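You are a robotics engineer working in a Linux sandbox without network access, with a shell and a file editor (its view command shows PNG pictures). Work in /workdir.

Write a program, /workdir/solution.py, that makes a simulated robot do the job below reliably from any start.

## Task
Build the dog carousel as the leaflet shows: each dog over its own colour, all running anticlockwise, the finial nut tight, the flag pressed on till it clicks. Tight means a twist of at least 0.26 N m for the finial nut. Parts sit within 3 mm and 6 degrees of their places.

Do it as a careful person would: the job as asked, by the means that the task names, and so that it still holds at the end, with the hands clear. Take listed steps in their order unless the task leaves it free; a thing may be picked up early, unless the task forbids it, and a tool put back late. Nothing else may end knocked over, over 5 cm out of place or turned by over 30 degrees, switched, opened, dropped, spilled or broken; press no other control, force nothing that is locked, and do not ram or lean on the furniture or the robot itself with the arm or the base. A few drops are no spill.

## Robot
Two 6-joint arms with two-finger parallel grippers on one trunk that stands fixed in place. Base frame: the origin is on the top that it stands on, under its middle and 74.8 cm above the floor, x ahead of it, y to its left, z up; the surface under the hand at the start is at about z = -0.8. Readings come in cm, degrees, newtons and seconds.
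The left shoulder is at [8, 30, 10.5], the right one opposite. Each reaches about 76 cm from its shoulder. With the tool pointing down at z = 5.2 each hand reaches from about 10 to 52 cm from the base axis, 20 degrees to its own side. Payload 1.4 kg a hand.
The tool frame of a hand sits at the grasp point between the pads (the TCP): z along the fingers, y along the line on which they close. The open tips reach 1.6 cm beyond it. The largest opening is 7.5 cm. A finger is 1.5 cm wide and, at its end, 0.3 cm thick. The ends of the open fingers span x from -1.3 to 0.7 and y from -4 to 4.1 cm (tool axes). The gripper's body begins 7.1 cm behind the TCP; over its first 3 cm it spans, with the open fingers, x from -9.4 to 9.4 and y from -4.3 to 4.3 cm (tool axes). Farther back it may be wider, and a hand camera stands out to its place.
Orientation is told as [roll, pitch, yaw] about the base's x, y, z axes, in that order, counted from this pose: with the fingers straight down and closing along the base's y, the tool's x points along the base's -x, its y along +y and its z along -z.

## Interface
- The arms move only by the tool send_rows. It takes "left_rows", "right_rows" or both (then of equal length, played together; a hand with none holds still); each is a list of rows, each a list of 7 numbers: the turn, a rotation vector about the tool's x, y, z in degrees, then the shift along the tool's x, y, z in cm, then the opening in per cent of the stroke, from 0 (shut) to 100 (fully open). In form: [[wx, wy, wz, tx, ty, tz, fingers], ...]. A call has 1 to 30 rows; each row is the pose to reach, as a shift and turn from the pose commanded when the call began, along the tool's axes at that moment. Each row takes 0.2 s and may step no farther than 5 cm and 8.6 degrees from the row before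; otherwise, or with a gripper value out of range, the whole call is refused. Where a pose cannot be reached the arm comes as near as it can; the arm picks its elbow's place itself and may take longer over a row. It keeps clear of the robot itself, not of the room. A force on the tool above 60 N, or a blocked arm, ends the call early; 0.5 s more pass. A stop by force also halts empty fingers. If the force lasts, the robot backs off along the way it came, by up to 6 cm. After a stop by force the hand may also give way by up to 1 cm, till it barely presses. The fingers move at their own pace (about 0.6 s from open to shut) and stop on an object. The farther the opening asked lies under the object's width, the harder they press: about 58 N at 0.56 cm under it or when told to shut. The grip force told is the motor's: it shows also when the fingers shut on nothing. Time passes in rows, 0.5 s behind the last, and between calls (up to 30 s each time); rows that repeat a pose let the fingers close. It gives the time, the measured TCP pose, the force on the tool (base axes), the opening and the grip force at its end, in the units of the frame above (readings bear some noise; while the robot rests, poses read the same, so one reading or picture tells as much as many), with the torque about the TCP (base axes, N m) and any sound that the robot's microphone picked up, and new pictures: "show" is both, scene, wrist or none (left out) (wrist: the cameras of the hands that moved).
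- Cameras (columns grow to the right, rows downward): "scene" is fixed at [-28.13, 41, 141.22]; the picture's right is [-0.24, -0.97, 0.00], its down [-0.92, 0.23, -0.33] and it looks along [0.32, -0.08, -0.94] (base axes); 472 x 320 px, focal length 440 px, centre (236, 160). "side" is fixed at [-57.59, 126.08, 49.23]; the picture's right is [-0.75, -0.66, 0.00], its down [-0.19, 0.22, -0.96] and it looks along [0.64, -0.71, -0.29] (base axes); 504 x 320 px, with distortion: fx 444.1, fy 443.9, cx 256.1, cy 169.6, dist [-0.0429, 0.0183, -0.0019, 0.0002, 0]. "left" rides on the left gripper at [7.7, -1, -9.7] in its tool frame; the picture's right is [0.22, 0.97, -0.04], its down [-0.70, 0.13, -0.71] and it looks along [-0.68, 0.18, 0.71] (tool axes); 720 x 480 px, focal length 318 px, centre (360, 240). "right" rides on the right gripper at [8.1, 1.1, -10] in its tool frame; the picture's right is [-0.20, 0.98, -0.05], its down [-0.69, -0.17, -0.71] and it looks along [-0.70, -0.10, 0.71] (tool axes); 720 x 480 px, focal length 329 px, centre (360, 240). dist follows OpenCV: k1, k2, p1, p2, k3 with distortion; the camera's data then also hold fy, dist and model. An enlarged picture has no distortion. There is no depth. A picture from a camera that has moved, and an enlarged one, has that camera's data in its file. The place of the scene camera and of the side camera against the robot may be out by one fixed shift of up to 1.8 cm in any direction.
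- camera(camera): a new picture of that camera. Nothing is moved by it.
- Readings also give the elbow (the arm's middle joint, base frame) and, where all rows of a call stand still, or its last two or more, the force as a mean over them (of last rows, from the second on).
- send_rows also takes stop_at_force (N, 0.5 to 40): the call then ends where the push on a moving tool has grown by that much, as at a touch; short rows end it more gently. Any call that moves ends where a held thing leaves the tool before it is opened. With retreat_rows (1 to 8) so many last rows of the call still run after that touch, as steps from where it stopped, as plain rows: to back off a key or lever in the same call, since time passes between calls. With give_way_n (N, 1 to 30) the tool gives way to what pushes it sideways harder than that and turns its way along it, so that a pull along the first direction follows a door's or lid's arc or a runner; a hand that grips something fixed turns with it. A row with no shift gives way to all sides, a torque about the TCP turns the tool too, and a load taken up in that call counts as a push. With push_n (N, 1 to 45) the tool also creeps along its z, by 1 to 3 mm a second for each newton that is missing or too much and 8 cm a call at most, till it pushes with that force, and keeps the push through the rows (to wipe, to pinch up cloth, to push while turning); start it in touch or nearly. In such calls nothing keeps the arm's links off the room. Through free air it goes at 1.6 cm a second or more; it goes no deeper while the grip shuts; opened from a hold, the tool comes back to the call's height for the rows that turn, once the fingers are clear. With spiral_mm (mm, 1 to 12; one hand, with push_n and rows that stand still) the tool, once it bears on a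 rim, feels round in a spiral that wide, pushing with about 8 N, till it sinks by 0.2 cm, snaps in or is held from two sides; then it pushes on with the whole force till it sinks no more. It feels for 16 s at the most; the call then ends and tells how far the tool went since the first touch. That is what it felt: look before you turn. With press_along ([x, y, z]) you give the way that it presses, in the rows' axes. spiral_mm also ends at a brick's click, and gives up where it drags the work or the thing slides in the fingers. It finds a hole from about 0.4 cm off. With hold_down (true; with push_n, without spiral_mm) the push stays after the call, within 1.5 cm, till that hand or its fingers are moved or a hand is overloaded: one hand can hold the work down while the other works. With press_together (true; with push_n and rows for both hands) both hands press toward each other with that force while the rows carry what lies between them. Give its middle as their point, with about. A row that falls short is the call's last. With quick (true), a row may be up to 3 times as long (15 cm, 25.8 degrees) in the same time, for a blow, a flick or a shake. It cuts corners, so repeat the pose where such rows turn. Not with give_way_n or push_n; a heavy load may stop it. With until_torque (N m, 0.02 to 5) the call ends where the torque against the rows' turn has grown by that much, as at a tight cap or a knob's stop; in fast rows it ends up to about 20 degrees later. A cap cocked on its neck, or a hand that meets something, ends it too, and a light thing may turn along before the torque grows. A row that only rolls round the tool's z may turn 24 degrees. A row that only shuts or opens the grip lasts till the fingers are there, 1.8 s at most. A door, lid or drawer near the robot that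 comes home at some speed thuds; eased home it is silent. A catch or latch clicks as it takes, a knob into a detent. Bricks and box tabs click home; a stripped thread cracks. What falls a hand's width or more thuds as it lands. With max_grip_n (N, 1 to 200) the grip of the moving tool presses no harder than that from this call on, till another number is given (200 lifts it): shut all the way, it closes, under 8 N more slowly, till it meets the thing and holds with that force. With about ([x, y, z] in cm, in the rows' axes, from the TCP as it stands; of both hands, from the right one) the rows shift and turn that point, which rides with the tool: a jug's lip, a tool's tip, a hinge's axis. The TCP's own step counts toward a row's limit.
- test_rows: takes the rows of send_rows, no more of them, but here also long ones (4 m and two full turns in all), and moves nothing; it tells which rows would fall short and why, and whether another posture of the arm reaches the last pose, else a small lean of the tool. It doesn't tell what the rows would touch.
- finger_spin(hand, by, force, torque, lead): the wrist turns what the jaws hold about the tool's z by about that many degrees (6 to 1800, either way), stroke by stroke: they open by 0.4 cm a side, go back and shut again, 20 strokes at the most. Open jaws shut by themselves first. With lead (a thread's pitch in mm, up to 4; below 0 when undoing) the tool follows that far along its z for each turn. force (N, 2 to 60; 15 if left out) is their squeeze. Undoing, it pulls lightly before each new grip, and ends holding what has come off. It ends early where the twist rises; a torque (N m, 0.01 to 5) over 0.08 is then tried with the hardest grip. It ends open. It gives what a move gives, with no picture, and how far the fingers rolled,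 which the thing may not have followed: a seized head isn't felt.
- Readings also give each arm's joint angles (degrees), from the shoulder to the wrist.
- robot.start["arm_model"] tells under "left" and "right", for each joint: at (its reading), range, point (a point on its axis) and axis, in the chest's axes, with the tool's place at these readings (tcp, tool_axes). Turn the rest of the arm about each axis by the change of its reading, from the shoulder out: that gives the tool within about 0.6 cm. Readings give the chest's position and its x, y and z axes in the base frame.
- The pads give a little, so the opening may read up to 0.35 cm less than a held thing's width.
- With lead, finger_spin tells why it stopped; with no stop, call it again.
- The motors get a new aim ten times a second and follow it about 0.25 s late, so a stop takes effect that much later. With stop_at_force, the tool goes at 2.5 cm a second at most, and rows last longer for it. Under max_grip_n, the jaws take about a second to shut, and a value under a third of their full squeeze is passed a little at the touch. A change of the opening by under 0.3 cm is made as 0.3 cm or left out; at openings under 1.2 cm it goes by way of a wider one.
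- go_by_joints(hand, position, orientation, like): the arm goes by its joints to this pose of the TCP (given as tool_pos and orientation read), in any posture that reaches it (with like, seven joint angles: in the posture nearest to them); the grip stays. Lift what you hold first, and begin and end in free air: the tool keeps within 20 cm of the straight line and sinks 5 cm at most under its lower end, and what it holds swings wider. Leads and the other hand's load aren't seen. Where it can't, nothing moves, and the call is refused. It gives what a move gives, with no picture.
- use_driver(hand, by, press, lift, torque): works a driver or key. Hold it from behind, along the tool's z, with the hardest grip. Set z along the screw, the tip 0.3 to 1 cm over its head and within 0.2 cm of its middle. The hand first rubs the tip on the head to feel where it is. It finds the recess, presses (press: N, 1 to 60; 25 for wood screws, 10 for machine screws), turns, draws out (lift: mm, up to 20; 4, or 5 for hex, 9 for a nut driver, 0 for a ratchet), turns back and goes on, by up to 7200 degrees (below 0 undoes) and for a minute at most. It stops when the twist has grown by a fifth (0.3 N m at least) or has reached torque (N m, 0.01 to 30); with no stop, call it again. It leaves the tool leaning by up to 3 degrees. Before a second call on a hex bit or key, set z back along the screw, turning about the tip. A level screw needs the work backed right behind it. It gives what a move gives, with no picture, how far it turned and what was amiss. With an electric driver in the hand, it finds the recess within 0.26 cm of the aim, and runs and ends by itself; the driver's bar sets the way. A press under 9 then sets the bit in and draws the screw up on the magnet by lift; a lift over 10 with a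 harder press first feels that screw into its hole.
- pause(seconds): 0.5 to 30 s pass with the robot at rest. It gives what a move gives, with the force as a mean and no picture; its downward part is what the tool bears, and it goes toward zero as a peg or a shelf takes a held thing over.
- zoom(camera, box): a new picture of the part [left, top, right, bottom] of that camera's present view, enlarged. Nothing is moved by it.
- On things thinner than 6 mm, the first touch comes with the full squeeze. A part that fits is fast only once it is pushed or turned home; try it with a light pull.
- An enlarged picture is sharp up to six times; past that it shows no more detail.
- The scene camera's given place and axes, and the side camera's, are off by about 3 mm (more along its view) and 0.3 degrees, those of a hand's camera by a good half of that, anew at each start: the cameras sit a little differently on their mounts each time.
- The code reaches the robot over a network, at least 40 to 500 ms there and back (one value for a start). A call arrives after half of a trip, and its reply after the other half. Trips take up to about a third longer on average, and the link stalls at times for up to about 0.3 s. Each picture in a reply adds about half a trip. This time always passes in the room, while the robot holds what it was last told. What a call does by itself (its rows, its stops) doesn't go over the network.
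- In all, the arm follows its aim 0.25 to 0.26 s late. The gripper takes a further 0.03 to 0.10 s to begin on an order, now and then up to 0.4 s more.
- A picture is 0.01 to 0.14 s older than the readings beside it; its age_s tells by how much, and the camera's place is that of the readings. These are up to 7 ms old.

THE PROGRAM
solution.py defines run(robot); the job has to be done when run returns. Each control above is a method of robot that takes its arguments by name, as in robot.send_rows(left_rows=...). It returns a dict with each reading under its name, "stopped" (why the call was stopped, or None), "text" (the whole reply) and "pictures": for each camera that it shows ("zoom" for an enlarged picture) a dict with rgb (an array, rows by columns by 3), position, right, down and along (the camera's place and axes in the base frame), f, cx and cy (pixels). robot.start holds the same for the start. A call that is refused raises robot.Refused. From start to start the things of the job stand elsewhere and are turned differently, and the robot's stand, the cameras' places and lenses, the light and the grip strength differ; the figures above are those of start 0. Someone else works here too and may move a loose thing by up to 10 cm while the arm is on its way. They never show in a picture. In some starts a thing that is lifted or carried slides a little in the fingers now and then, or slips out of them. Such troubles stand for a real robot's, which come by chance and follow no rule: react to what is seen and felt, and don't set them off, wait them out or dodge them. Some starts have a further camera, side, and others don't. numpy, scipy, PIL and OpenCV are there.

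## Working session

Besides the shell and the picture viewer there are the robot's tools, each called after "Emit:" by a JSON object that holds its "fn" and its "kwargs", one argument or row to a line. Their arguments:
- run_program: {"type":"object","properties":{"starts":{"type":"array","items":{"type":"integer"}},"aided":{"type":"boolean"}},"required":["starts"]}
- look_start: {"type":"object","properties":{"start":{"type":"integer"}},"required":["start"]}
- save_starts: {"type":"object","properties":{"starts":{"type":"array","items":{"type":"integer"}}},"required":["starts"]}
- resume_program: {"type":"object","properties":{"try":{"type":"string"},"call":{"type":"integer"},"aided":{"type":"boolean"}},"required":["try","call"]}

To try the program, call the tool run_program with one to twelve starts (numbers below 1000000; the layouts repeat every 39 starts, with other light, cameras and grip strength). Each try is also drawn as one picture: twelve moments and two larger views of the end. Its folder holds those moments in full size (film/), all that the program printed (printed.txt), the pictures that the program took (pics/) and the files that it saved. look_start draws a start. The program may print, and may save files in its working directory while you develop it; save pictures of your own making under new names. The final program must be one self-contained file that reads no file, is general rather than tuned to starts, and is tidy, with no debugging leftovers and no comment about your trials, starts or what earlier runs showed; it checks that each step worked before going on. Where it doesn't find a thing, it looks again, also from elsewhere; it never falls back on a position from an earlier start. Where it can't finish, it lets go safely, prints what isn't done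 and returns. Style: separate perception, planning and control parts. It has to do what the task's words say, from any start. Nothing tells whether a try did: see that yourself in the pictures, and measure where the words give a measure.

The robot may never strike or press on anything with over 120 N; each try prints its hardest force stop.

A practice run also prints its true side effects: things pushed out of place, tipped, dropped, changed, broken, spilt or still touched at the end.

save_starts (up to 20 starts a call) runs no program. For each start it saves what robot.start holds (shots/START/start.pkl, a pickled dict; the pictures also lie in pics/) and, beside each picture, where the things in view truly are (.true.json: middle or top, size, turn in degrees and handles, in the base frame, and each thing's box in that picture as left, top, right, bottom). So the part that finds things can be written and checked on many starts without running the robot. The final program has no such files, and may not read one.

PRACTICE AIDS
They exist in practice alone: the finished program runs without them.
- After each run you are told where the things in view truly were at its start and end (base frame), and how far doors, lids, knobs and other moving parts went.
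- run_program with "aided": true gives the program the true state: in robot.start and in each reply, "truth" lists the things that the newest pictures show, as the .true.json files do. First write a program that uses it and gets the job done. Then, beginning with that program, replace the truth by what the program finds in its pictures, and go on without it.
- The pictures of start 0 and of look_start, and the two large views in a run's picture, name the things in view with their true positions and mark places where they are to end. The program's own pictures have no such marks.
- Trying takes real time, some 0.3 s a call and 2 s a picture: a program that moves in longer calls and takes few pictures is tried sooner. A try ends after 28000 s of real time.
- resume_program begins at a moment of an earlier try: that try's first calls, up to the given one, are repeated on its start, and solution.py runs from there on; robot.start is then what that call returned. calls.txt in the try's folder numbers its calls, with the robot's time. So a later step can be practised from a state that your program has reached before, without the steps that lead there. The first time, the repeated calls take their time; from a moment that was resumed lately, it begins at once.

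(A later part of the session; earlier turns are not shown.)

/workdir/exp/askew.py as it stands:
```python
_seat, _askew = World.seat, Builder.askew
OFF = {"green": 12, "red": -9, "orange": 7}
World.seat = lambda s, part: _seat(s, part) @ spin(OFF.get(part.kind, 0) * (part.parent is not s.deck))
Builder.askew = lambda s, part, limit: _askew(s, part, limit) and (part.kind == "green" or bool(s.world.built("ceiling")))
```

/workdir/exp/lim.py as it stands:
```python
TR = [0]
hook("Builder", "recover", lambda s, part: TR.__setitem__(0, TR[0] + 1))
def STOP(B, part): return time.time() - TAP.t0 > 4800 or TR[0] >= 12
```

Emit:
{"fn": "run_program", "kwargs": {
  "starts": [0,2,7,12,13,15,16,17,18,19,20,21],
  "aided": true
}}

```text
start 0: the program ran to its end; ended at 2672 s after 1824 calls; force stops 0; side effects: carousel flag is still touched; picture: runs/032_start0/film.png
truly, at the start (base frame, cm): carousel deck middle [39.6, 40.5, 8.5], turned -150.0 degrees; column foot middle [20.2, 19.9, -0.3], turned -13.0 degrees; carousel column middle [4.9, 50.2, 3.8], turned -80.0 degrees; carousel ceiling middle [41.4, 16.4, 0.8], turned 115.0 degrees; striped carousel roof middle [37.2, 64.5, 1.6], turned -91.0 degrees; carousel pole middle [22.2, 62.0, 5.4], turned 103.0 degrees; red card dog middle [17.3, 32.1, 0.7], turned 112.0 degrees; carousel pole middle [21.2, 58.5, 5.4], turned 50.0 degrees; orange card dog middle [7.2, 45.3, 0.7], turned -101.0 degrees; carousel pole middle [20.2, 55.0, 5.4], turned -60.0 degrees; yellow card dog middle [21.7, 38.2, 0.7], turned -113.0 degrees; carousel pole middle [25.7, 61.0, 5.4], turned -168.0 degrees; green card dog middle [27.0, 19.1, 0.7], turned -7.0 degrees; carousel pole middle [24.7, 57.5,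 5.4], turned -171.0 degrees; blue card dog middle [34.4, 29.9, 0.7], turned -5.0 degrees; carousel pole middle [23.7, 54.0, 5.4], turned 144.0 degrees
truly, at the end (base frame, cm): carousel deck middle [39.4, 40.4, 8.5], turned -149.0 degrees; column foot middle [39.4, 40.4, 1.8], turned 2.0 degrees; carousel column middle [39.4, 40.4, 6.9], turned 144.0 degrees; carousel ceiling middle [39.3, 40.4, 11.9], turned 145.0 degrees; striped carousel roof middle [39.4, 40.4, 14.3], turned -122.0 degrees; carousel pole middle [41.8, 45.3, 5.5], turned 79.0 degrees; red card dog middle [36.5, 45.0, 4.3], turned -159.0 degrees; carousel pole middle [36.6, 45.1, 5.5], turned 65.0 degrees; orange card dog middle [33.9, 40.2, 4.3], turned -83.0 degrees; carousel pole middle [33.9, 40.3, 5.5], turned 77.0 degrees; yellow card dog middle [36.9, 35.5, 4.3], turned -31.0 degrees; carousel pole middle [44.8, 40.5, 5.5], turned 148.0 degrees; green card dog middle [42.3, 35.9, 4.3], turned 31.0 degrees; carousel pole middle [42.2, 35.7, 5.5], turned 146.0 degrees; blue card dog middle [44.8, 40.6, 4.3], turned 90.0 degrees; carousel pole middle [36.7, 35.6, 5.5], turned 71.0 degrees
Trying again: the nut is not where it was
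on.py", line 2933, in push
    if stopped or not (arm.clicked or slipped) and arm.press([start] * len(ways), force, ways):
                                                   ~~~~~~~~~^^^^^^^^^^^^^^^^^^^^^^^^^^^^^^^^^^
  File "solution.py", line 3029, in g
    if after: after(s, m, r, *a, **k)
              ~~~~~^^^^^^^^^^^^^^^^^^
TypeError: <lambda>() takes 5 positional arguments but 6 were given

calls 1824 wall 4035 cpu 369

start 2: the program ran to its end; ended at 2392 s after 1706 calls; force stops 0; side effects: carousel flag is still touched; picture: runs/032_start2/film.png
truly, at the start (base frame, cm): carousel deck middle [31.5, 4.7, 8.7], turned 96.0 degrees; column foot middle [9.4, 10.2, -0.4], turned 53.0 degrees; carousel column middle [21.4, 38.2, 3.9], turned -102.0 degrees; carousel ceiling middle [32.6, -16.2, 0.7], turned -75.0 degrees; striped carousel roof middle [42.6, 25.2, 1.6], turned -79.0 degrees; carousel pole middle [22.1, 21.7, 5.5], turned 140.0 degrees; red card dog middle [19.7, -5.4, 0.6], turned 1.0 degrees; carousel pole middle [21.5, 18.0, 5.5], turned -18.0 degrees; orange card dog middle [29.2, 24.9, 0.6], turned 129.0 degrees; carousel pole middle [20.8, 14.3, 5.5], turned -163.0 degrees; yellow card dog middle [13.5, 4.4, 0.6], turned 61.0 degrees; carousel pole middle [25.8, 21.1, 5.5], turned -177.0 degrees; green card dog middle [46.1, -6.5, 0.6], turned 165.0 degrees; carousel pole middle [25.2, 17.4, 5.5], turned -66.0 degrees; blue card dog middle [20.4, -16.0, 0.6], turned 107.0 degrees; carousel pole middle [24.5, 13.7, 5.5], turned 118.0 degrees
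truly, at the end (base frame, cm): carousel deck middle [33.3, 5.3, 8.7], turned 42.0 degrees; column foot middle [33.2, 5.3, 1.8], turned -70.0 degrees; carousel column middle [33.2, 5.3, 7.0], turned -151.0 degrees; carousel ceiling middle [33.2, 5.3, 12.2], turned -108.0 degrees; striped carousel roof middle [33.2, 5.3, 14.6], turned -173.0 degrees; carousel pole middle [34.7, 10.7, 5.6], turned 162.0 degrees; red card dog middle [36.6, 0.9, 4.3], turned -146.0 degrees; carousel pole middle [29.3, 9.2, 5.6], turned -120.0 degrees; orange card dog middle [38.6, 6.8, 4.3], turned 108.0 degrees; carousel pole middle [36.8, 0.9, 5.6], turned 158.0 degrees; yellow card dog middle [34.6, 10.8, 4.3], turned 162.0 degrees; carousel pole middle [38.7, 6.7, 5.6], turned 173.0 degrees; green card dog middle [29.2, 9.1, 4.3], turned -133.0 degrees; carousel pole middle [27.8, 3.9, 5.6], turned -135.0 degrees; carousel pole middle [31.8, -0.1, 5.6], turned 66.0 degrees; purple card dog middle [31.9, -0.2, 4.3], turned -16.0 degrees
Trying again: the red dog has shifted in the fingers
on.py", line 2933, in push
    if stopped or not (arm.clicked or slipped) and arm.press([start] * len(ways), force, ways):
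                                                   ~~~~~~~~~^^^^^^^^^^^^^^^^^^^^^^^^^^^^^^^^^^
  File "solution.py", line 3029, in g
    if after: after(s, m, r, *a, **k)
              ~~~~~^^^^^^^^^^^^^^^^^^
TypeError: <lambda>() takes 5 positional arguments but 6 were given

calls 1706 wall 3515 cpu 397

start 7: the program ran to its end; ended at 2687 s after 1579 calls; force stops 0; side effects: carousel flag is still touched; picture: runs/032_start7/film.png
truly, at the start (base frame, cm): carousel deck middle [26.1, 10.0, 8.5], turned 5.0 degrees; column foot middle [13.1, -2.8, -0.5], turned 8.0 degrees; carousel column middle [30.1, 39.2, 3.7], turned 73.0 degrees; carousel ceiling middle [48.0, 24.5, 0.6], turned -83.0 degrees; striped carousel roof middle [42.6, -13.7, 1.5], turned -110.0 degrees; carousel pole middle [34.0, 30.6, 5.3], turned -9.0 degrees; red card dog middle [16.4, 22.3, 0.5], turned 117.0 degrees; carousel pole middle [33.5, 26.9, 5.3], turned -90.0 degrees; orange card dog middle [22.8, -14.2, 0.5], turned -77.0 degrees; carousel pole middle [32.9, 23.2, 5.3], turned -131.0 degrees; yellow card dog middle [45.8, -1.0, 0.5], turned -169.0 degrees; carousel pole middle [37.7, 30.1, 5.3], turned -92.0 degrees; green card dog middle [29.5, -10.9, 0.5], turned -104.0 degrees; carousel pole middle [37.2, 26.3, 5.3], turned 57.0 degrees; blue card dog middle [16.0, -16.9, 0.5], turned 114.0 degrees; carousel pole middle [36.7, 22.6, 5.3], turned -152.0 degrees
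truly, at the end (base frame, cm): carousel deck middle [25.7, 9.8, 8.5], turned -13.0 degrees; column foot middle [25.7, 9.8, 1.7], turned 23.0 degrees; carousel column middle [25.7, 9.9, 6.9], turned -15.0 degrees; carousel ceiling middle [25.7, 9.9, 12.0], turned -141.0 degrees; striped carousel roof middle [25.7, 9.8, 14.4], turned -124.0 degrees; carousel pole middle [24.7, 4.2, 5.4], turned -120.0 degrees; red card dog middle [24.8, 4.2, 4.2], turned -23.0 degrees; carousel pole middle [26.7, 15.4, 5.4], turned -128.0 degrees; orange card dog middle [30.1, 6.3, 4.2], turned 53.0 degrees; carousel pole middle [21.5, 13.5, 5.4], turned -1.0 degrees; yellow card dog middle [30.9, 11.8, 4.2], turned 106.0 degrees; carousel pole middle [30.0, 6.2, 5.4], turned -156.0 degrees; green card dog middle [26.6, 15.4, 4.2], turned 166.0 degrees; carousel pole middle [31.0, 11.7, 5.4], turned -10.0 degrees; blue card dog middle [21.3, 13.4, 4.2], turned -134.0 degrees; carousel pole middle [20.4, 8.0, 5.4], turned 98.0 degrees
on.py", line 2933, in push
    if stopped or not (arm.clicked or slipped) and arm.press([start] * len(ways), force, ways):
                                                   ~~~~~~~~~^^^^^^^^^^^^^^^^^^^^^^^^^^^^^^^^^^
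  File "solution.py", line 3029, in g
    if after: after(s, m, r, *a, **k)
              ~~~~~^^^^^^^^^^^^^^^^^^
TypeError: <lambda>() takes 5 positional arguments but 6 were given

calls 1579 wall 3909 cpu 350

start 12: the program ran to its end; ended at 2988 s after 1706 calls; force stops 0; side effects: none; picture: runs/032_start12/film.png
truly, at the start (base frame, cm): carousel deck middle [37.8, 0.2, 8.9], turned -91.0 degrees; column foot middle [27.1, 26.0, 0.4], turned -62.0 degrees; carousel column middle [35.3, 31.9, 4.4], turned 78.0 degrees; carousel ceiling middle [46.1, -17.4, 1.5], turned -87.0 degrees; striped carousel roof middle [46.2, 21.2, 2.3], turned -87.0 degrees; carousel pole middle [18.7, 18.5, 5.9], turned -112.0 degrees; red card dog middle [27.8, -22.1, 1.4], turned 55.0 degrees; carousel pole middle [19.1, 15.0, 5.9], turned 0.0 degrees; orange card dog middle [30.9, -18.1, 1.4], turned -23.0 degrees; carousel pole middle [19.5, 11.5, 5.9], turned -161.0 degrees; yellow card dog middle [28.4, 16.8, 1.4], turned -63.0 degrees; carousel pole middle [22.2, 18.9, 5.9], turned -87.0 degrees; green card dog middle [48.6, 6.2, 1.4], turned 171.0 degrees; carousel pole middle [22.6, 15.4, 5.9], turned 114.0 degrees; blue card dog middle [9.8, -6.2, 1.4], turned 170.0 degrees; carousel pole middle [23.0, 11.9, 5.9], turned -120.0 degrees
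truly, at the end (base frame, cm): carousel deck middle [37.7, -0.7, 8.9], turned -163.0 degrees; column foot middle [37.7, -0.7, 2.5], turned -75.0 degrees; carousel column middle [37.7, -0.7, 7.4], turned -43.0 degrees; carousel ceiling middle [37.7, -0.7, 12.2], turned -114.0 degrees; striped carousel roof middle [37.7, -0.7, 14.5], turned 170.0 degrees; carousel pole middle [32.5, 0.2, 6.0], turned 139.0 degrees; red card dog middle [35.7, 4.3, 4.8], turned -173.0 degrees; carousel pole middle [34.3, -4.6, 6.0], turned -108.0 degrees; orange card dog middle [32.5, 0.0, 4.8], turned -96.0 degrees; carousel pole middle [39.5, -5.6, 6.0], turned 59.0 degrees; yellow card dog middle [34.5, -4.7, 4.8], turned -38.0 degrees; carousel pole middle [35.9, 4.3, 6.0], turned 67.0 degrees; green card dog middle [39.6, -5.5, 4.8], turned 33.0 degrees; carousel pole middle [41.1, 3.3, 6.0], turned 155.0 degrees; blue card dog middle [43.0, -1.5, 4.8], turned 77.0 degrees; carousel pole middle [42.9, -1.6, 6.0], turned -169.0 degrees
Trying again: the flag has shifted in the fingers
Trying again: the orange dog is not where it was
Not done: turning the green dog straight
calls 1706 wall 4228 cpu 690

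start 13: the program ran to its end; ended at 2635 s after 1651 calls; force stops 0; side effects: none; picture: runs/032_start13/film.png
truly, at the start (base frame, cm): carousel deck middle [37.5, 47.5, 9.1], turned -93.0 degrees; column foot middle [27.9, 26.9, -0.1], turned -148.0 degrees; carousel column middle [19.2, 81.0, 4.2], turned 129.0 degrees; carousel ceiling middle [38.4, 68.7, 1.0], turned 62.0 degrees; striped carousel roof middle [43.7, 30.3, 1.9], turned -85.0 degrees; carousel pole middle [22.2, 65.4, 5.8], turned 28.0 degrees; red card dog middle [21.0, 26.3, 0.9], turned -22.0 degrees; carousel pole middle [21.4, 61.6, 5.8], turned -168.0 degrees; orange card dog middle [18.4, 20.4, 0.9], turned -124.0 degrees; carousel pole middle [20.7, 57.9, 5.8], turned 145.0 degrees; yellow card dog middle [50.1, 50.4, 0.9], turned -37.0 degrees; carousel pole middle [25.9, 64.7, 5.8], turned -150.0 degrees; green card dog middle [12.4, 63.4, 0.9], turned -158.0 degrees; carousel pole middle [25.2, 60.9, 5.8], turned 131.0 degrees; blue card dog middle [47.8, 44.3, 0.9], turned -120.0 degrees; carousel pole middle [24.5, 57.2, 5.8], turned -46.0 degrees
truly, at the end (base frame, cm): carousel deck middle [37.5, 47.5, 9.1], turned -93.0 degrees; column foot middle [37.5, 47.5, 2.1], turned 179.0 degrees; carousel column middle [37.5, 47.5, 7.4], turned 81.0 degrees; carousel ceiling middle [37.5, 47.5, 12.7], turned 44.0 degrees; striped carousel roof middle [37.5, 47.5, 15.1], turned -58.0 degrees; carousel pole middle [34.9, 52.6, 5.9], turned 35.0 degrees; red card dog middle [31.7, 47.6, 4.7], turned -101.0 degrees; carousel pole middle [34.4, 42.7, 5.9], turned -11.0 degrees; orange card dog middle [34.6, 42.6, 4.7], turned -23.0 degrees; carousel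 pole middle [43.3, 47.5, 5.9], turned 91.0 degrees; yellow card dog middle [40.5, 42.6, 4.7], turned 27.0 degrees; carousel pole middle [40.4, 42.6, 5.9], turned 113.0 degrees; green card dog middle [43.3, 47.7, 4.7], turned 89.0 degrees; carousel pole middle [31.7, 47.8, 5.9], turned -71.0 degrees; blue card dog middle [40.3, 52.6, 4.7], turned 145.0 degrees; carousel pole middle [40.4, 52.5, 5.9], turned -49.0 degrees
Trying again: the pole has shifted in the fingers
Trying again: the pole has shifted in the fingers
Trying again: the pole does not go into its place
Trying again: the pole has shifted in the fingers
Trying again: the orange dog is not seen over its place
Trying again: the left arm was stopped
Trying again: the left arm was stopped
Trying again: the left arm was stopped
Trying again: the left arm was stopped
Trying again: the left arm was stopped
Trying again: the left arm was stopped
Trying again: the left arm was stopped
calls 1651 wall 3330 cpu 298

start 15: the program ran to its end; ended at 2214 s after 1661 calls; force stops 0; side effects: carousel flag is still touched; picture: runs/032_start15/film.png
truly, at the start (base frame, cm): carousel deck middle [38.3, -3.5, 8.8], turned 18.0 degrees; column foot middle [6.0, 14.8, 0.0], turned 40.0 degrees; carousel column middle [25.5, -11.7, 4.1], turned -71.0 degrees; carousel ceiling middle [43.8, 16.6, 1.0], turned -99.0 degrees; striped carousel roof middle [42.0, -20.7, 1.9], turned 178.0 degrees; carousel pole middle [19.8, 15.0, 5.6], turned -159.0 degrees; red card dog middle [14.6, 9.7, 0.9], turned 119.0 degrees; carousel pole middle [20.8, 11.5, 5.6], turned 35.0 degrees; orange card dog middle [26.6, -25.5, 0.9], turned 97.0 degrees; carousel pole middle [21.8, 8.0, 5.6], turned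 -14.0 degrees; yellow card dog middle [32.7, 8.9, 0.9], turned -30.0 degrees; carousel pole middle [23.3, 16.0, 5.6], turned -97.0 degrees; green card dog middle [21.5, -17.4, 0.9], turned -150.0 degrees; carousel pole middle [24.3, 12.5, 5.6], turned -66.0 degrees; blue card dog middle [20.0, -22.8, 0.9], turned -134.0 degrees; carousel pole middle [25.3, 8.9, 5.6], turned -47.0 degrees
truly, at the end (base frame, cm): carousel deck middle [38.3, -3.8, 8.8], turned 22.0 degrees; column foot middle [38.3, -3.8, 2.1], turned -28.0 degrees; carousel column middle [38.3, -3.7, 7.2], turned -110.0 degrees; carousel ceiling middle [38.3, -3.8, 12.2], turned -122.0 degrees; striped carousel roof middle [38.3, -3.7, 14.5], turned -162.0 degrees; carousel pole middle [34.9, -8.1, 5.7], turned 161.0 degrees; red card dog middle [40.4, -8.8, 4.5], turned 13.0 degrees; carousel pole middle [40.3, -8.8, 5.7], turned -49.0 degrees; orange card dog middle [43.6, -4.4, 4.5], turned 89.0 degrees; carousel pole middle [43.7, -4.5, 5.7], turned -97.0 degrees; yellow card dog middle [41.5, 0.6, 4.5], turned 143.0 degrees; carousel pole middle [32.9, -3.0, 5.7], turned 45.0 degrees; green card dog middle [35.8, 1.1, 4.5], turned -158.0 degrees; carousel pole middle [36.0, 1.2, 5.7], turned -62.0 degrees; blue card dog middle [32.9, -3.2, 4.5], turned -98.0 degrees; carousel pole middle [41.6, 0.5, 5.7], turned -41.0 degrees
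on.py", line 2933, in push
    if stopped or not (arm.clicked or slipped) and arm.press([start] * len(ways), force, ways):
                                                   ~~~~~~~~~^^^^^^^^^^^^^^^^^^^^^^^^^^^^^^^^^^
  File "solution.py", line 3029, in g
    if after: after(s, m, r, *a, **k)
              ~~~~~^^^^^^^^^^^^^^^^^^
TypeError: <lambda>() takes 5 positional arguments but 6 were given

calls 1661 wall 3216 cpu 342

start 16: the program ran to its end; ended at 2385 s after 1493 calls; force stops 0; side effects: carousel flag is still touched; picture: runs/032_start16/film.png
truly, at the start (base frame, cm): carousel deck middle [41.2, 20.8, 8.6], turned -98.0 degrees; column foot middle [41.9, 44.8, -0.2], turned 142.0 degrees; carousel column middle [36.7, 36.5, 3.9], turned 98.0 degrees; carousel ceiling middle [53.6, 41.0, 0.9], turned -120.0 degrees; striped carousel roof middle [43.0, -0.6, 1.7], turned -101.0 degrees; carousel pole middle [27.3, 42.5, 5.5], turned 75.0 degrees; red card dog middle [31.1, 0.0, 0.8], turned 59.0 degrees; carousel pole middle [25.8, 39.3, 5.5], turned -20.0 degrees; orange card dog middle [26.8, 29.9, 0.8], turned 2.0 degrees; carousel pole middle [24.2, 36.0, 5.5], turned 101.0 degrees; yellow card dog middle [16.3, 40.3, 0.8], turned -53.0 degrees; carousel pole middle [30.6, 41.0, 5.5], turned -141.0 degrees; green card dog middle [53.3, 24.9, 0.8], turned 96.0 degrees; carousel pole middle [29.1, 37.7, 5.5], turned -105.0 degrees; blue card dog middle [31.8, 9.1, 0.8], turned -100.0 degrees; carousel pole middle [27.5, 34.4, 5.5], turned 78.0 degrees
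truly, at the end (base frame, cm): carousel deck middle [41.2, 20.8, 8.6], turned -95.0 degrees; column foot middle [41.1, 20.8, 1.9], turned 152.0 degrees; carousel column middle [41.1, 20.8, 7.0], turned 35.0 degrees; carousel ceiling middle [41.2, 20.8, 12.0], turned -154.0 degrees; striped carousel roof middle [41.2, 20.8, 14.3], turned -74.0 degrees; carousel pole middle [43.7, 15.9, 5.6], turned 5.0 degrees; red card dog middle [35.6, 20.8, 4.4], turned -105.0 degrees; carousel pole middle [38.8, 25.7, 5.6], turned 47.0 degrees; orange card dog middle [38.4, 16.1, 4.4], turned -25.0 degrees; carousel pole middle [35.7, 20.9, 5.6], turned -46.0 degrees; yellow card dog middle [43.9, 16.0, 4.4], turned 26.0 degrees; carousel pole middle [46.6, 20.6, 5.6], turned -166.0 degrees; green card dog middle [46.5, 20.7, 4.4], turned 98.0 degrees; carousel pole middle [44.1, 25.5, 5.6], turned -99.0 degrees; blue card dog middle [43.9, 25.5, 4.4], turned 146.0 degrees; carousel pole middle [38.2, 16.1, 5.6], turned -6.0 degrees
on.py", line 2933, in push
    if stopped or not (arm.clicked or slipped) and arm.press([start] * len(ways), force, ways):
                                                   ~~~~~~~~~^^^^^^^^^^^^^^^^^^^^^^^^^^^^^^^^^^
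  File "solution.py", line 3029, in g
    if after: after(s, m, r, *a, **k)
              ~~~~~^^^^^^^^^^^^^^^^^^
TypeError: <lambda>() takes 5 positional arguments but 6 were given

calls 1493 wall 3380 cpu 315

start 17: the program ran to its end; ended at 1961 s after 1476 calls; force stops 0; side effects: carousel flag is still touched; picture: runs/032_start17/film.png
truly, at the start (base frame, cm): carousel deck middle [33.7, 14.7, 8.6], turned -112.0 degrees; column foot middle [44.6, 9.6, 0.1], turned 126.0 degrees; carousel column middle [17.4, 41.1, 4.1], turned 9.0 degrees; carousel ceiling middle [45.6, 41.1, 1.1], turned -72.0 degrees; striped carousel roof middle [40.6, -7.2, 1.9], turned -76.0 degrees; carousel pole middle [24.3, 36.9, 5.6], turned 108.0 degrees; red card dog middle [18.8, 20.4, 1.0], turned 149.0 degrees; carousel pole middle [23.5, 33.5, 5.6], turned 52.0 degrees; orange card dog middle [28.8, -10.2, 1.0], turned -115.0 degrees; carousel pole middle [22.6, 30.1, 5.6], turned 47.0 degrees; yellow card dog middle [25.9, -0.2, 1.0], turned -159.0 degrees; carousel pole middle [27.8, 36.0, 5.6], turned 51.0 degrees; green card dog middle [17.7, -4.9, 1.0], turned 172.0 degrees; carousel pole middle [26.9, 32.6, 5.6], turned 80.0 degrees; blue card dog middle [8.2, 10.6, 1.0], turned -28.0 degrees; carousel pole middle [26.0, 29.2, 5.6], turned -89.0 degrees
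truly, at the end (base frame, cm): carousel deck middle [34.0, 14.8, 8.6], turned -117.0 degrees; column foot middle [34.0, 14.9, 2.1], turned 111.0 degrees; carousel column middle [33.9, 14.8, 7.1], turned -108.0 degrees; carousel ceiling middle [34.0, 14.8, 11.9], turned -114.0 degrees; striped carousel roof middle [33.9, 14.8, 14.2], turned -58.0 degrees; carousel pole middle [34.4, 9.6, 5.7], turned 16.0 degrees; red card dog middle [29.1, 16.9, 4.5], turned -124.0 degrees; carousel pole middle [33.7, 20.1, 5.7], turned 53.0 degrees; orange card dog middle [29.8, 11.8, 4.5], turned -50.0 degrees; carousel pole middle [29.2, 17.0, 5.7], turned -10.0 degrees; yellow card dog middle [34.6, 9.6, 4.5], turned 4.0 degrees; carousel pole middle [38.8, 12.7, 5.7], turned 8.0 degrees; green card dog middle [38.9, 12.8, 4.5], turned 64.0 degrees; carousel pole middle [38.3, 18.0, 5.7], turned 36.0 degrees; blue card dog middle [38.2, 18.1, 4.5], turned 121.0 degrees; carousel pole middle [29.7, 11.8, 5.7], turned 168.0 degrees
Trying again: the flag is not seen over its place
Trying again: the hands have no way to handle the flag
Trying again: the hands have no way to handle the flag
Trying again: the hands have no way to handle the flag
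Trying again: the hands have no way to handle the flag
Trying again: the hands have no way to handle the flag
Trying again: the hands have no way to handle the flag
Trying again: the hands have no way to handle the flag
Trying again: the hands have no way to handle the flag
Trying again: the hands have no way to handle the flag
Trying again: the hands have no way to handle the flag
Trying again: the hands have no way to handle the flag
Giving up: the flag could not be mounted
Not done: mounting the flag, turning the orange dog straight, turning the red dog straight
calls 1476 wall 3006 cpu 329

start 18: the program ran to its end; ended at 2451 s after 1535 calls; force stops 0; side effects: carousel flag is still touched; picture: runs/032_start18/film.png
truly, at the start (base frame, cm): carousel deck middle [33.8, 38.4, 9.4], turned 160.0 degrees; column foot middle [48.0, 65.0, 0.4], turned -69.0 degrees; carousel column middle [11.1, 51.4, 4.7], turned 137.0 degrees; carousel ceiling middle [54.0, 51.8, 1.5], turned -94.0 degrees; striped carousel roof middle [44.6, 10.6, 2.4], turned -94.0 degrees; carousel pole middle [28.9, 57.2, 6.2], turned 26.0 degrees; red card dog middle [34.6, 9.4, 1.4], turned -75.0 degrees; carousel pole middle [30.4, 53.8, 6.2], turned 64.0 degrees; orange card dog middle [54.3, 28.4, 1.4], turned 66.0 degrees; carousel pole middle [31.9, 50.4, 6.2], turned 59.0 degrees; yellow card dog middle [46.3, 27.8, 1.4], turned 150.0 degrees; carousel pole middle [32.3, 58.7, 6.2], turned 170.0 degrees; green card dog middle [28.2, 13.8, 1.4], turned -43.0 degrees; carousel pole middle [33.8, 55.3, 6.2], turned 50.0 degrees; blue card dog middle [22.6, 27.9, 1.4], turned -165.0 degrees; carousel pole middle [35.3, 51.9, 6.2], turned -86.0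 degrees
truly, at the end (base frame, cm): carousel deck middle [33.9, 38.4, 9.4], turned 165.0 degrees; column foot middle [33.9, 38.4, 2.6], turned -99.0 degrees; carousel column middle [33.9, 38.4, 7.8], turned 124.0 degrees; carousel ceiling middle [33.9, 38.4, 12.9], turned -108.0 degrees; striped carousel roof middle [33.9, 38.5, 15.3], turned -49.0 degrees; carousel pole middle [32.7, 33.0, 6.3], turned -86.0 degrees; red card dog middle [35.0, 43.9, 5.1], turned 157.0 degrees; carousel pole middle [28.6, 36.7, 6.3], turned -103.0 degrees; orange card dog middle [29.7, 42.1, 5.1], turned -128.0 degrees; carousel pole middle [35.1, 43.9, 6.3], turned 111.0 degrees; yellow card dog middle [28.6, 36.6, 5.1], turned -68.0 degrees; carousel pole middle [29.9, 42.3, 6.3], turned -140.0 degrees; green card dog middle [32.8, 33.0, 5.1], turned -17.0 degrees; carousel pole middle [38.1, 34.6, 6.3], turned 71.0 degrees; blue card dog middle [38.1, 34.7, 5.1], turned 44.0 degrees; carousel pole middle [39.3, 40.1, 6.3], turned -35.0 degrees
on.py", line 2933, in push
    if stopped or not (arm.clicked or slipped) and arm.press([start] * len(ways), force, ways):
                                                   ~~~~~~~~~^^^^^^^^^^^^^^^^^^^^^^^^^^^^^^^^^^
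  File "solution.py", line 3029, in g
    if after: after(s, m, r, *a, **k)
              ~~~~~^^^^^^^^^^^^^^^^^^
TypeError: <lambda>() takes 5 positional arguments but 6 were given

calls 1535 wall 3551 cpu 353

start 19: the program ran to its end; ended at 2791 s after 1690 calls; force stops 0; side effects: carousel flag is still touched; picture: runs/032_start19/film.png
truly, at the start (base frame, cm): carousel deck middle [40.0, 18.4, 8.5], turned -105.0 degrees; column foot middle [15.6, 10.3, -0.2], turned 1.0 degrees; carousel column middle [28.0, 35.7, 3.9], turned -147.0 degrees; carousel ceiling middle [65.7, 38.9, 0.8], turned 76.0 degrees; striped carousel roof middle [35.3, -3.9, 1.6], turned 138.0 degrees; carousel pole middle [44.5, 42.9, 5.4], turned -20.0 degrees; red card dog middle [53.9, 34.0, 0.7], turned -153.0 degrees; carousel pole middle [44.0, 39.3, 5.4], turned 171.0 degrees; orange card dog middle [17.8, 20.2, 0.7], turned 14.0 degrees; carousel pole middle [43.5, 35.7, 5.4], turned 16.0 degrees; yellow card dog middle [27.3, 12.6, 0.7], turned -50.0 degrees; carousel pole middle [48.1, 42.3, 5.4], turned 43.0 degrees; green card dog middle [26.9, 28.6, 0.7], turned -44.0 degrees; carousel pole middle [47.6, 38.7, 5.4], turned 180.0 degrees; blue card dog middle [9.5, 6.9, 0.7], turned -19.0 degrees; carousel pole middle [47.1, 35.1, 5.4], turned 4.0 degrees
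truly, at the end (base frame, cm): carousel deck middle [39.7, 18.1, 8.5], turned 155.0 degrees; column foot middle [39.7, 18.1, 1.9], turned 21.0 degrees; carousel column middle [39.7, 18.1, 6.9], turned 128.0 degrees; carousel ceiling middle [39.7, 18.1, 11.9], turned -39.0 degrees; striped carousel roof middle [39.7, 18.1, 14.2], turned 69.0 degrees; carousel pole middle [43.1, 13.7, 5.5], turned -96.0 degrees; red card dog middle [41.9, 23.1, 4.3], turned 146.0 degrees; carousel pole middle [34.3, 17.3, 5.5], turned 1.0 degrees; orange card dog middle [36.3, 22.3, 4.3], turned -138.0 degrees; carousel pole middle [37.4, 13.1, 5.5], turned -106.0 degrees; yellow card dog middle [34.4, 17.2, 4.3], turned -86.0 degrees; carousel pole middle [42.0, 23.0, 5.5], turned -79.0 degrees; green card dog middle [37.5, 13.1, 4.3], turned -29.0 degrees; carousel pole middle [45.1, 18.5, 5.5], turned 13.0 degrees; blue card dog middle [43.2, 13.8, 4.3], turned 34.0 degrees; carousel pole middle [36.4, 22.4, 5.5], turned -117.0 degrees
on.py", line 2933, in push
    if stopped or not (arm.clicked or slipped) and arm.press([start] * len(ways), force, ways):
                                                   ~~~~~~~~~^^^^^^^^^^^^^^^^^^^^^^^^^^^^^^^^^^
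  File "solution.py", line 3029, in g
    if after: after(s, m, r, *a, **k)
              ~~~~~^^^^^^^^^^^^^^^^^^
TypeError: <lambda>() takes 5 positional arguments but 6 were given

calls 1690 wall 3843 cpu 394

start 20: the program did not end by itself; ended at 148 s after 77 calls; force stops 0; side effects: none; picture: runs/032_start20/film.png
truly, at the start (base frame, cm): carousel deck middle [41.1, 22.2, 9.0], turned -2.0 degrees; column foot middle [17.1, 48.7, 0.0], turned -141.0 degrees; carousel column middle [42.5, 34.0, 4.2], turned -176.0 degrees; carousel ceiling middle [45.2, 46.0, 1.1], turned -95.0 degrees; striped carousel roof middle [44.5, 3.4, 1.9], turned 163.0 degrees; carousel pole middle [23.4, 40.9, 5.8], turned -86.0 degrees; red card dog middle [21.3, -2.4, 1.0], turned 115.0 degrees; carousel pole middle [21.9, 37.4, 5.8], turned 115.0 degrees; orange card dog middle [28.4, 10.0, 1.0], turned 76.0 degrees; carousel pole middle [20.5, 34.0, 5.8], turned -170.0 degrees; yellow card dog middle [17.5, 20.0, 1.0], turned 41.0 degrees; carousel pole middle [26.8, 39.4, 5.8], turned 12.0 degrees; green card dog middle [53.8, 28.5, 1.0], turned -115.0 degrees; carousel pole middle [25.4, 36.0, 5.8], turned 83.0 degrees; blue card dog middle [23.3, 8.9, 1.0], turned -104.0 degrees; carousel pole middle [23.9, 32.5, 5.8], turned 66.0 degrees
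truly, at the end (base frame, cm): carousel deck middle [33.5, 22.2, 9.0], turned -3.0 degrees; column foot middle [17.1, 48.7, 0.0], turned -141.0 degrees; carousel column middle [42.5, 34.0, 4.2], turned -176.0 degrees; carousel ceiling middle [45.2, 46.0, 1.1], turned -95.0 degrees; striped carousel roof middle [44.5, 3.4, 1.9], turned 163.0 degrees; carousel pole middle [23.4, 40.9, 5.8], turned -86.0 degrees; red card dog middle [21.3, -2.4, 1.0], turned 115.0 degrees; carousel pole middle [21.9, 37.4, 5.8], turned 115.0 degrees; orange card dog middle [28.4, 10.0, 1.0], turned 76.0 degrees; carousel pole middle [20.5, 34.0, 5.8], turned -170.0 degrees; yellow card dog middle [17.5, 20.0, 1.0], turned 41.0 degrees; carousel pole middle [26.8, 39.4, 5.8], turned 12.0 degrees; green card dog middle [53.8, 28.5, 1.0], turned -115.0 degrees; carousel pole middle [25.4, 36.0, 5.8], turned 83.0 degrees; blue card dog middle [23.3, 8.9, 1.0], turned -104.0 degrees; carousel pole middle [23.9, 32.5, 5.8], turned 66.0 degrees

start 21: the program ran to its end; ended at 2737 s after 1658 calls; force stops 0; side effects: greeting leaflet was pushed out of place; picture: runs/032_start21/film.png
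truly, at the start (base frame, cm): carousel deck middle [35.1, 49.5, 9.4], turned -106.0 degrees; column foot middle [14.2, 56.4, 0.2], turned -157.0 degrees; carousel column middle [18.3, 66.7, 4.5], turned 65.0 degrees; carousel ceiling middle [42.4, 76.5, 1.3], turned -73.0 degrees; striped carousel roof middle [41.1, 28.8, 2.2], turned -125.0 degrees; carousel pole middle [26.1, 73.4, 6.1], turned 161.0 degrees; red card dog middle [22.4, 43.5, 1.2], turned 14.0 degrees; carousel pole middle [25.8, 69.6, 6.1], turned 39.0 degrees; orange card dog middle [27.5, 20.8, 1.2], turned 89.0 degrees; carousel pole middle [25.5, 65.8, 6.1], turned -40.0 degrees; yellow card dog middle [46.9, 48.3, 1.2], turned -26.0 degrees; carousel pole middle [29.9, 73.1, 6.1], turned 160.0 degrees; green card dog middle [29.5, 59.6, 1.2], turned 163.0 degrees; carousel pole middle [29.6, 69.3, 6.1], turned 122.0 degrees; blue card dog middle [18.5, 22.8, 1.2], turned -54.0 degrees; carousel pole middle [29.3, 65.5, 6.1], turned -82.0 degrees
truly, at the end (base frame, cm): carousel deck middle [35.4, 49.4, 9.4], turned -104.0 degrees; column foot middle [35.4, 49.4, 2.4], turned -156.0 degrees; carousel column middle [35.4, 49.4, 7.7], turned 20.0 degrees; carousel ceiling middle [35.4, 49.4, 12.9], turned -87.0 degrees; striped carousel roof middle [35.4, 49.4, 15.4], turned -94.0 degrees; carousel pole middle [29.8, 50.5, 6.2], turned 93.0 degrees; red card dog middle [29.8, 50.4, 5.0], turned -111.0 degrees; carousel pole middle [39.3, 53.5, 6.2], turned 1.0 degrees; orange card dog middle [31.7, 45.1, 5.0], turned -38.0 degrees; carousel pole middle [37.2, 44.0, 6.2], turned -123.0 degrees; yellow card dog middle [37.4, 44.1, 5.0], turned 20.0 degrees; carousel pole middle [31.7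, 45.1, 6.2], turned 133.0 degrees; green card dog middle [40.9, 48.3, 5.0], turned 75.0 degrees; carousel pole middle [41.0, 48.2, 6.2], turned 50.0 degrees; blue card dog middle [39.2, 53.6, 5.0], turned 136.0 degrees; carousel pole middle [33.8, 54.9, 6.2], turned -46.0 degrees
Trying again: the nut is not where it was
Trying again: the hands have no way to handle the flag
Trying again: the hands have no way to handle the flag
Trying again: the hands have no way to handle the flag
Trying again: the hands have no way to handle the flag
Trying again: the hands have no way to handle the flag
Trying again: the hands have no way to handle the flag
Trying again: the hands have no way to handle the flag
Trying again: the hands have no way to handle the flag
Trying again: the hands have no way to handle the flag
Giving up: the flag could not be mounted
Not done: mounting the flag, turning the orange dog straight, turning the red dog straight
calls 1658 wall 3566 cpu 345
```

```bash
cd /workdir && ls && ls runs 2>/dev/null | tail -20; wc -l src/*.py exp/dbg.py exp/lim.py exp/askew.py; cat dev/lg dev/mvs
```

```text
dev
exp
m
pics
runs
shots
solution.py
src
start0
v
031_start13
031_start14
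031_start2
031_start3
031_start4
031_start6
031_start7
031_start8
032_start0
032_start12
032_start13
032_start15
032_start16
032_start17
032_start18
032_start19
032_start2
032_start20
032_start21
032_start7
   187 src/a_geom.py
   216 src/b_shapes.py
   375 src/c_fit.py
   255 src/c_search.py
   319 src/c_vision.py
   253 src/d_space.py
   123 src/e_world.py
   313 src/f_plan.py
    79 src/g_views.py
   193 src/m_arm.py
   114 src/n_mover.py
   145 src/o_scout.py
   394 src/p_build.py
   145 exp/dbg.py
     3 exp/lim.py
     4 exp/askew.py
  3118 total
#!/bin/bash
# lg dir pattern [width]
grep -E -- "${2:-.}" $1/log.txt | grep -E '^\[' | sed -E 's/^\[([0-9]+) [0-9]+s c[0-9]+\]/\1/; s/  +/ /g; s/\[ /[/g; s/ \]/]/g; s/([ \[-])0\./\1./g' | cut -c1-${3:-170}
#!/bin/bash
awk -v a=$2 -v b=$3 '$1>=a && $1<=b' $1/moves.txt | sed -E 's/  +/ /g; s/\[ /[/g; s/ \]/]/g; s/([ \[-])0\./\1./g; s/ T \[[^]]*\]//; s/err \[[^ ]+ [^ ]+ [^ ]+ /e[/'
```

```bash
cd /workdir && cat exp/dbg.py exp/lim.py exp/askew.py dev/build.py
```

```text
import sys, pickle, time, io, base64, zlib, traceback, os
np.set_printoptions(precision=2, suppress=True, linewidth=220)
G = globals()
OUT = G.get("OUT", "")


class Tap:
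    def __init__(s, robot, n=0):
        s.r, s.n, s.start, s.Refused, s.log, s.t0, s.c0 = robot, n, robot.start, robot.Refused, [], time.time(), time.process_time()
        s.f = open(OUT + "log.txt", "w", 1); s.g = open(OUT + "moves.txt", "w", 1)

    def __getattr__(s, name):
        def call(**kw):
            r = getattr(s.r, name)(**kw); s.n += 1
            s.log.append((s.n, name, kw, {k: v for k, v in r.items() if k not in ("pictures", "scene", "left", "right", "side", "zoom")}))
            extra = [l for l in r["text"].split("\n") if l and not l.startswith(("left_", "right_", "chest", "time_s")) and "f, cx and cy" not in l and "joints allow" not in l]
            if extra and name not in ("camera", "zoom"): say("  >", name, " | ".join(extra)[:300])
            return r
        return call


def say(*a):
    print(f"[{TAP.n} {time.time() - TAP.t0:.0f}s c{time.process_time() - TAP.c0:.0f}]", *a, file=TAP.f)


class Pk(pickle.Pickler):
    def persistent_id(s, o):
        if isinstance(o, Tap): return "TAP"
        if isinstance(o, type) and G.get(o.__name__) is o and o.__module__ == Tap.__module__: return o.__name__


class Up(pickle.Unpickler):
    def persistent_load(s, k): return G[k]


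def dump(o, name):
    b = io.BytesIO(); Pk(b).dump(o); open(OUT + name, "wb").write(zlib.compress(b.getvalue(), 1))


def undump(b): return Up(io.BytesIO(zlib.decompress(b))).load()


def overlay(p, figs, text=""):
    im = np.ascontiguousarray(np.clip(p.rgb[..., ::-1] * 150 / p.level, 0, 255).astype(np.uint8))
    if any(f.fitted for f in figs):
        e = Edges(p, figs)
        if len(e.owner):
            u = p.project(e.points())[0]; m, st = e.search(u, 5)
            for a, b, c in zip(u, m, st):
                cv2.circle(im, tuple(np.round(a * 16).astype(int).tolist()), 16, (0, 255, 0) if abs(b) < 1.8 and c > .2 else (0, 0, 255) if c > .2 else (255, 0, 255), -1, cv2.LINE_AA, 4)
    cv2.putText(im, text, (4, 18), 0, .6, (0, 255, 255), 2)
    return im


def hook(cls, name, before=None, after=None):
    cls = G.get(cls); f = getattr(cls, name, None)
    if f is None: return
    def g(s, *a, **k):
        m = before(s, *a, **k) if before else None
        r = f(s, *a, **k)
        if after: after(s, m, r, *a, **k)
        return r
    setattr(cls, name, g)


LAST = {}
hook("Fit", "refine", after=lambda s, m, r, *a: LAST.update(fit=s))


def shot(tag):
    fit = LAST["fit"]
    for k, p in enumerate(fit.pictures[:3]):
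        cv2.imwrite(f"{OUT}o{TAP.n:04d}_{tag}_{k}.jpg", overlay(p, fit.figures, f"{TAP.n} {tag}"), [1, 88])


def sup(f): return f"{f.found}/{f.expected}"
def at(F): return f"{F[:3, 3]}y{bearing(F[:3, 0]):.0f}" + (f"t{angle_between(F[:3, 2], UP):.1f}" if F[2, 2] < .99999 else "")
def snap(tag): return lambda s, *a, **k: dump((BUILDER, a, k), f"s{TAP.n:04d}_{tag}.pk")
def mv(m): return "None" if m is None else f"{m.arm.name} w{m.width:.1f} lean{angle_between(m.tool[:3, 2], -UP):.0f} q{m.arm.kinematics.joints(m.tool).round()} drop{m.drop:.1f} c{m.cost:.1f} {'' if m.final else 'RELAY ' + at(m.target)}{'' if m.push is None else f'PUSH {m.push}'}"


def _lay(s, m, r, p, hidden):
    say("layout", r, f"scale {s.world.scale:.3f}", "missing", [q.kind for q in s.world.all() if q.frame is None], "deck", at(s.world.deck.where()) if r else "")
    cv2.imwrite(f"{OUT}o{TAP.n:04d}_layout.jpg", overlay(p, list(s.figures({None: []}).values())))
hook("Eyes", "lay_out", after=_lay)
def _cal(s, m, r, c):
    F = LAST["fit"].figures; say("look", c.arm.name, r, sum(f.found for f in F), f"{support_of(F):.2f}", c.arm.joints.round(), c.state[:12], f"{100 * c.state[12]:.2f}%"); shot("cal")
hook("Eyes", "calibrate", after=_cal)
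def _fit(s, m, r, part, guesses, ps, *a):
    F = r[1]; who = sys._getframe(2).f_code.co_name; own = [F[p] for p in [part] + s.world.on(part)]
    msg = f"  {who} {part.kind} {r[0]:.2f} n{sum(f.expected for f in own)} g{len(guesses)} p{len(ps)} d{twist(F[part].now(), moved(part.where(), ps[0].links if who == 'measure' else []))}"
    if who == "measure": msg += f" deck {sup(F[s.world.deck])}{twist(F[s.world.deck].now(), s.world.deck.frame)[2:5]}" + (f" pole {sup(F[s.world.carrier(part.kind)])}" if part.kind in DOGS + ("flag",) else "")
    if who == "inspect" and part.parent is s.world.deck: msg += f" seat{twist(F[part].now(), s.world.seat(part))[[2, 5]]}"
    elif ps[0].links: msg += f" hand{ps[0].links[0].value()[3:6]}"
    say(msg); LAST["fit"] = Fit(ps, list(F.values())); shot(who.strip("_")[:3] + "_" + part.kind)
hook("Eyes", "_fit", after=_fit)
hook("Builder", "aim", snap("aim"))
hook("Builder", "sight", snap("sight"))
def _adv(s, part):
    say("== ADVANCE", part.kind, "held" if part.holder() else part.parent.kind if part.parent else ""); dump(s, f"k{TAP.n:04d}_{part.kind}.pk")
    if G.get("STOP") and STOP(s, part): raise KeyboardInterrupt
hook("Builder", "advance", _adv)
hook("Builder", "choose", lambda s, part, move: say("plan", part.kind, at(part.where()), mv(move)))
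hook("Part", "lose", lambda s: say("!! LOSE", s.kind, sys._getframe(2).f_code.co_name, "sure" if s.sure else ""))
hook("Eyes", "find", lambda s, search: [p for p in s.world.all() if p.frame is None], lambda s, m, r, search: say("  find", *[f"{p.kind} {at(p.where()) if p.known() else None}" for p in m]))
hook("Arm", "press", after=lambda s, m, r, tools, forces, **k: say(f"  press {np.ravel(forces)[-1]:.0f} F{s.force} T{s.torque} err{twist(s.where(), tools[-1])[2:]}", r or ""))
hook("Arm", "shut", after=lambda s, m, r, *a: say("  shut", s.width, s.reply.get(s.name + "_grip_force")))
hook("Arm", "lower", lambda s, *a, **k: TAP.n, lambda s, m, r, *a, **k: say(f"  lower {TAP.n - m} calls, short {r:.2f} F{s.force}"))
hook("Mover", "watcher", after=lambda s, m, r, arm, point, *a, **k: say("  watcher", r and (r.joints.round(), (r.where() @ r.lens)[:3, 3] - point)))
hook("Builder", "trim", lambda s: (say("== ADVANCE trim"), dump(s, f"k{TAP.n:04d}_trim.pk")))
hook("Scout", "audit", after=lambda s, m, r, dogs: say("  audit", *[f"{d.kind} {s.world.skew(d):.1f}" for d in dogs]))
hook("Trouble", "__init__", lambda s, *a: say("!! TROUBLE", *a))
hook("Arm", "line", lambda s, tool, *a, **k: LAST.update(line=tool), lambda *a, **k: LAST.update(line=None))
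def _send(s, m, r, aims, **k):
    T = LAST.get("line")
    print(TAP.n, s.name[0], len(aims), "at", s.where()[:3, 3], "trail", twist(s.aim, s.reading)[3:], "err", twist(s.where(), T) if T is not None else "", "F", s.force, "T", s.torque, "w", s.width, file=TAP.g)
hook("Arm", "send", after=_send)
hook("Builder", "__init__", lambda s, robot: G.update(BUILDER=s))

plain_run = run


def go_on(B):
    try:
        for end in ("ceiling", None)[bool(B.world.built("ceiling") or B.world.all("ceiling")[0].parent):]: B.assemble(end); B.trim()
    except Trouble as t: print("Giving up", t)
    B.retire(); print(B.undone())


def run(robot):
    global TAP, BUILDER
    TAP = Tap(robot, G.get("RESUME_AT", 0))
    try:
        if "RESUME" in G:
            BUILDER = undump(base64.b64decode(RESUME)); G.get("resumed", go_on)(BUILDER)
        else:
            G.get("main", plain_run)(TAP)
    except KeyboardInterrupt: pass
    except Exception:
        say(traceback.format_exc()); print(traceback.format_exc()[-400:])
    finally:
        say("END"); dump(BUILDER, f"k{TAP.n:04d}_end.pk"); pickle.dump(TAP.log, open(OUT + "calls.pkl", "wb"))
        print(f"calls {TAP.n} wall {time.time() - TAP.t0:.0f} cpu {time.process_time() - TAP.c0:.0f}")
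TR = [0]
hook("Builder", "recover", lambda s, part: TR.__setitem__(0, TR[0] + 1))
def STOP(B, part): return time.time() - TAP.t0 > 4800 or TR[0] >= 12
_seat, _askew = World.seat, Builder.askew
OFF = {"green": 12, "red": -9, "orange": 7}
World.seat = lambda s, part: _seat(s, part) @ spin(OFF.get(part.kind, 0) * (part.parent is not s.deck))
Builder.askew = lambda s, part, limit: _askew(s, part, limit) and (part.kind == "green" or bool(s.world.built("ceiling")))
"""build.py [--final] [--resume file.pk] [extra.py ...]"""
import sys,glob,base64,re
a=sys.argv[1:];s=''.join(open(f).read() for f in sorted(glob.glob('/workdir/src/*.py')))
if a[:1]!=['--final']:
    s+=open('/workdir/exp/dbg.py').read()
    if a[:1]==['--resume']:
        n=int(re.search(r'/[ks](\d+)_',a[1])[1]);s+=f"\nRESUME_AT={n}\nRESUME={base64.b64encode(open(a[1],'rb').read())!r}\n";a=a[2:];print('resume at',n)
    for f in a:s+='\n\n'+open(f).read()
compile(s,'solution.py','exec');open('/workdir/solution.py','w').write(s)
```

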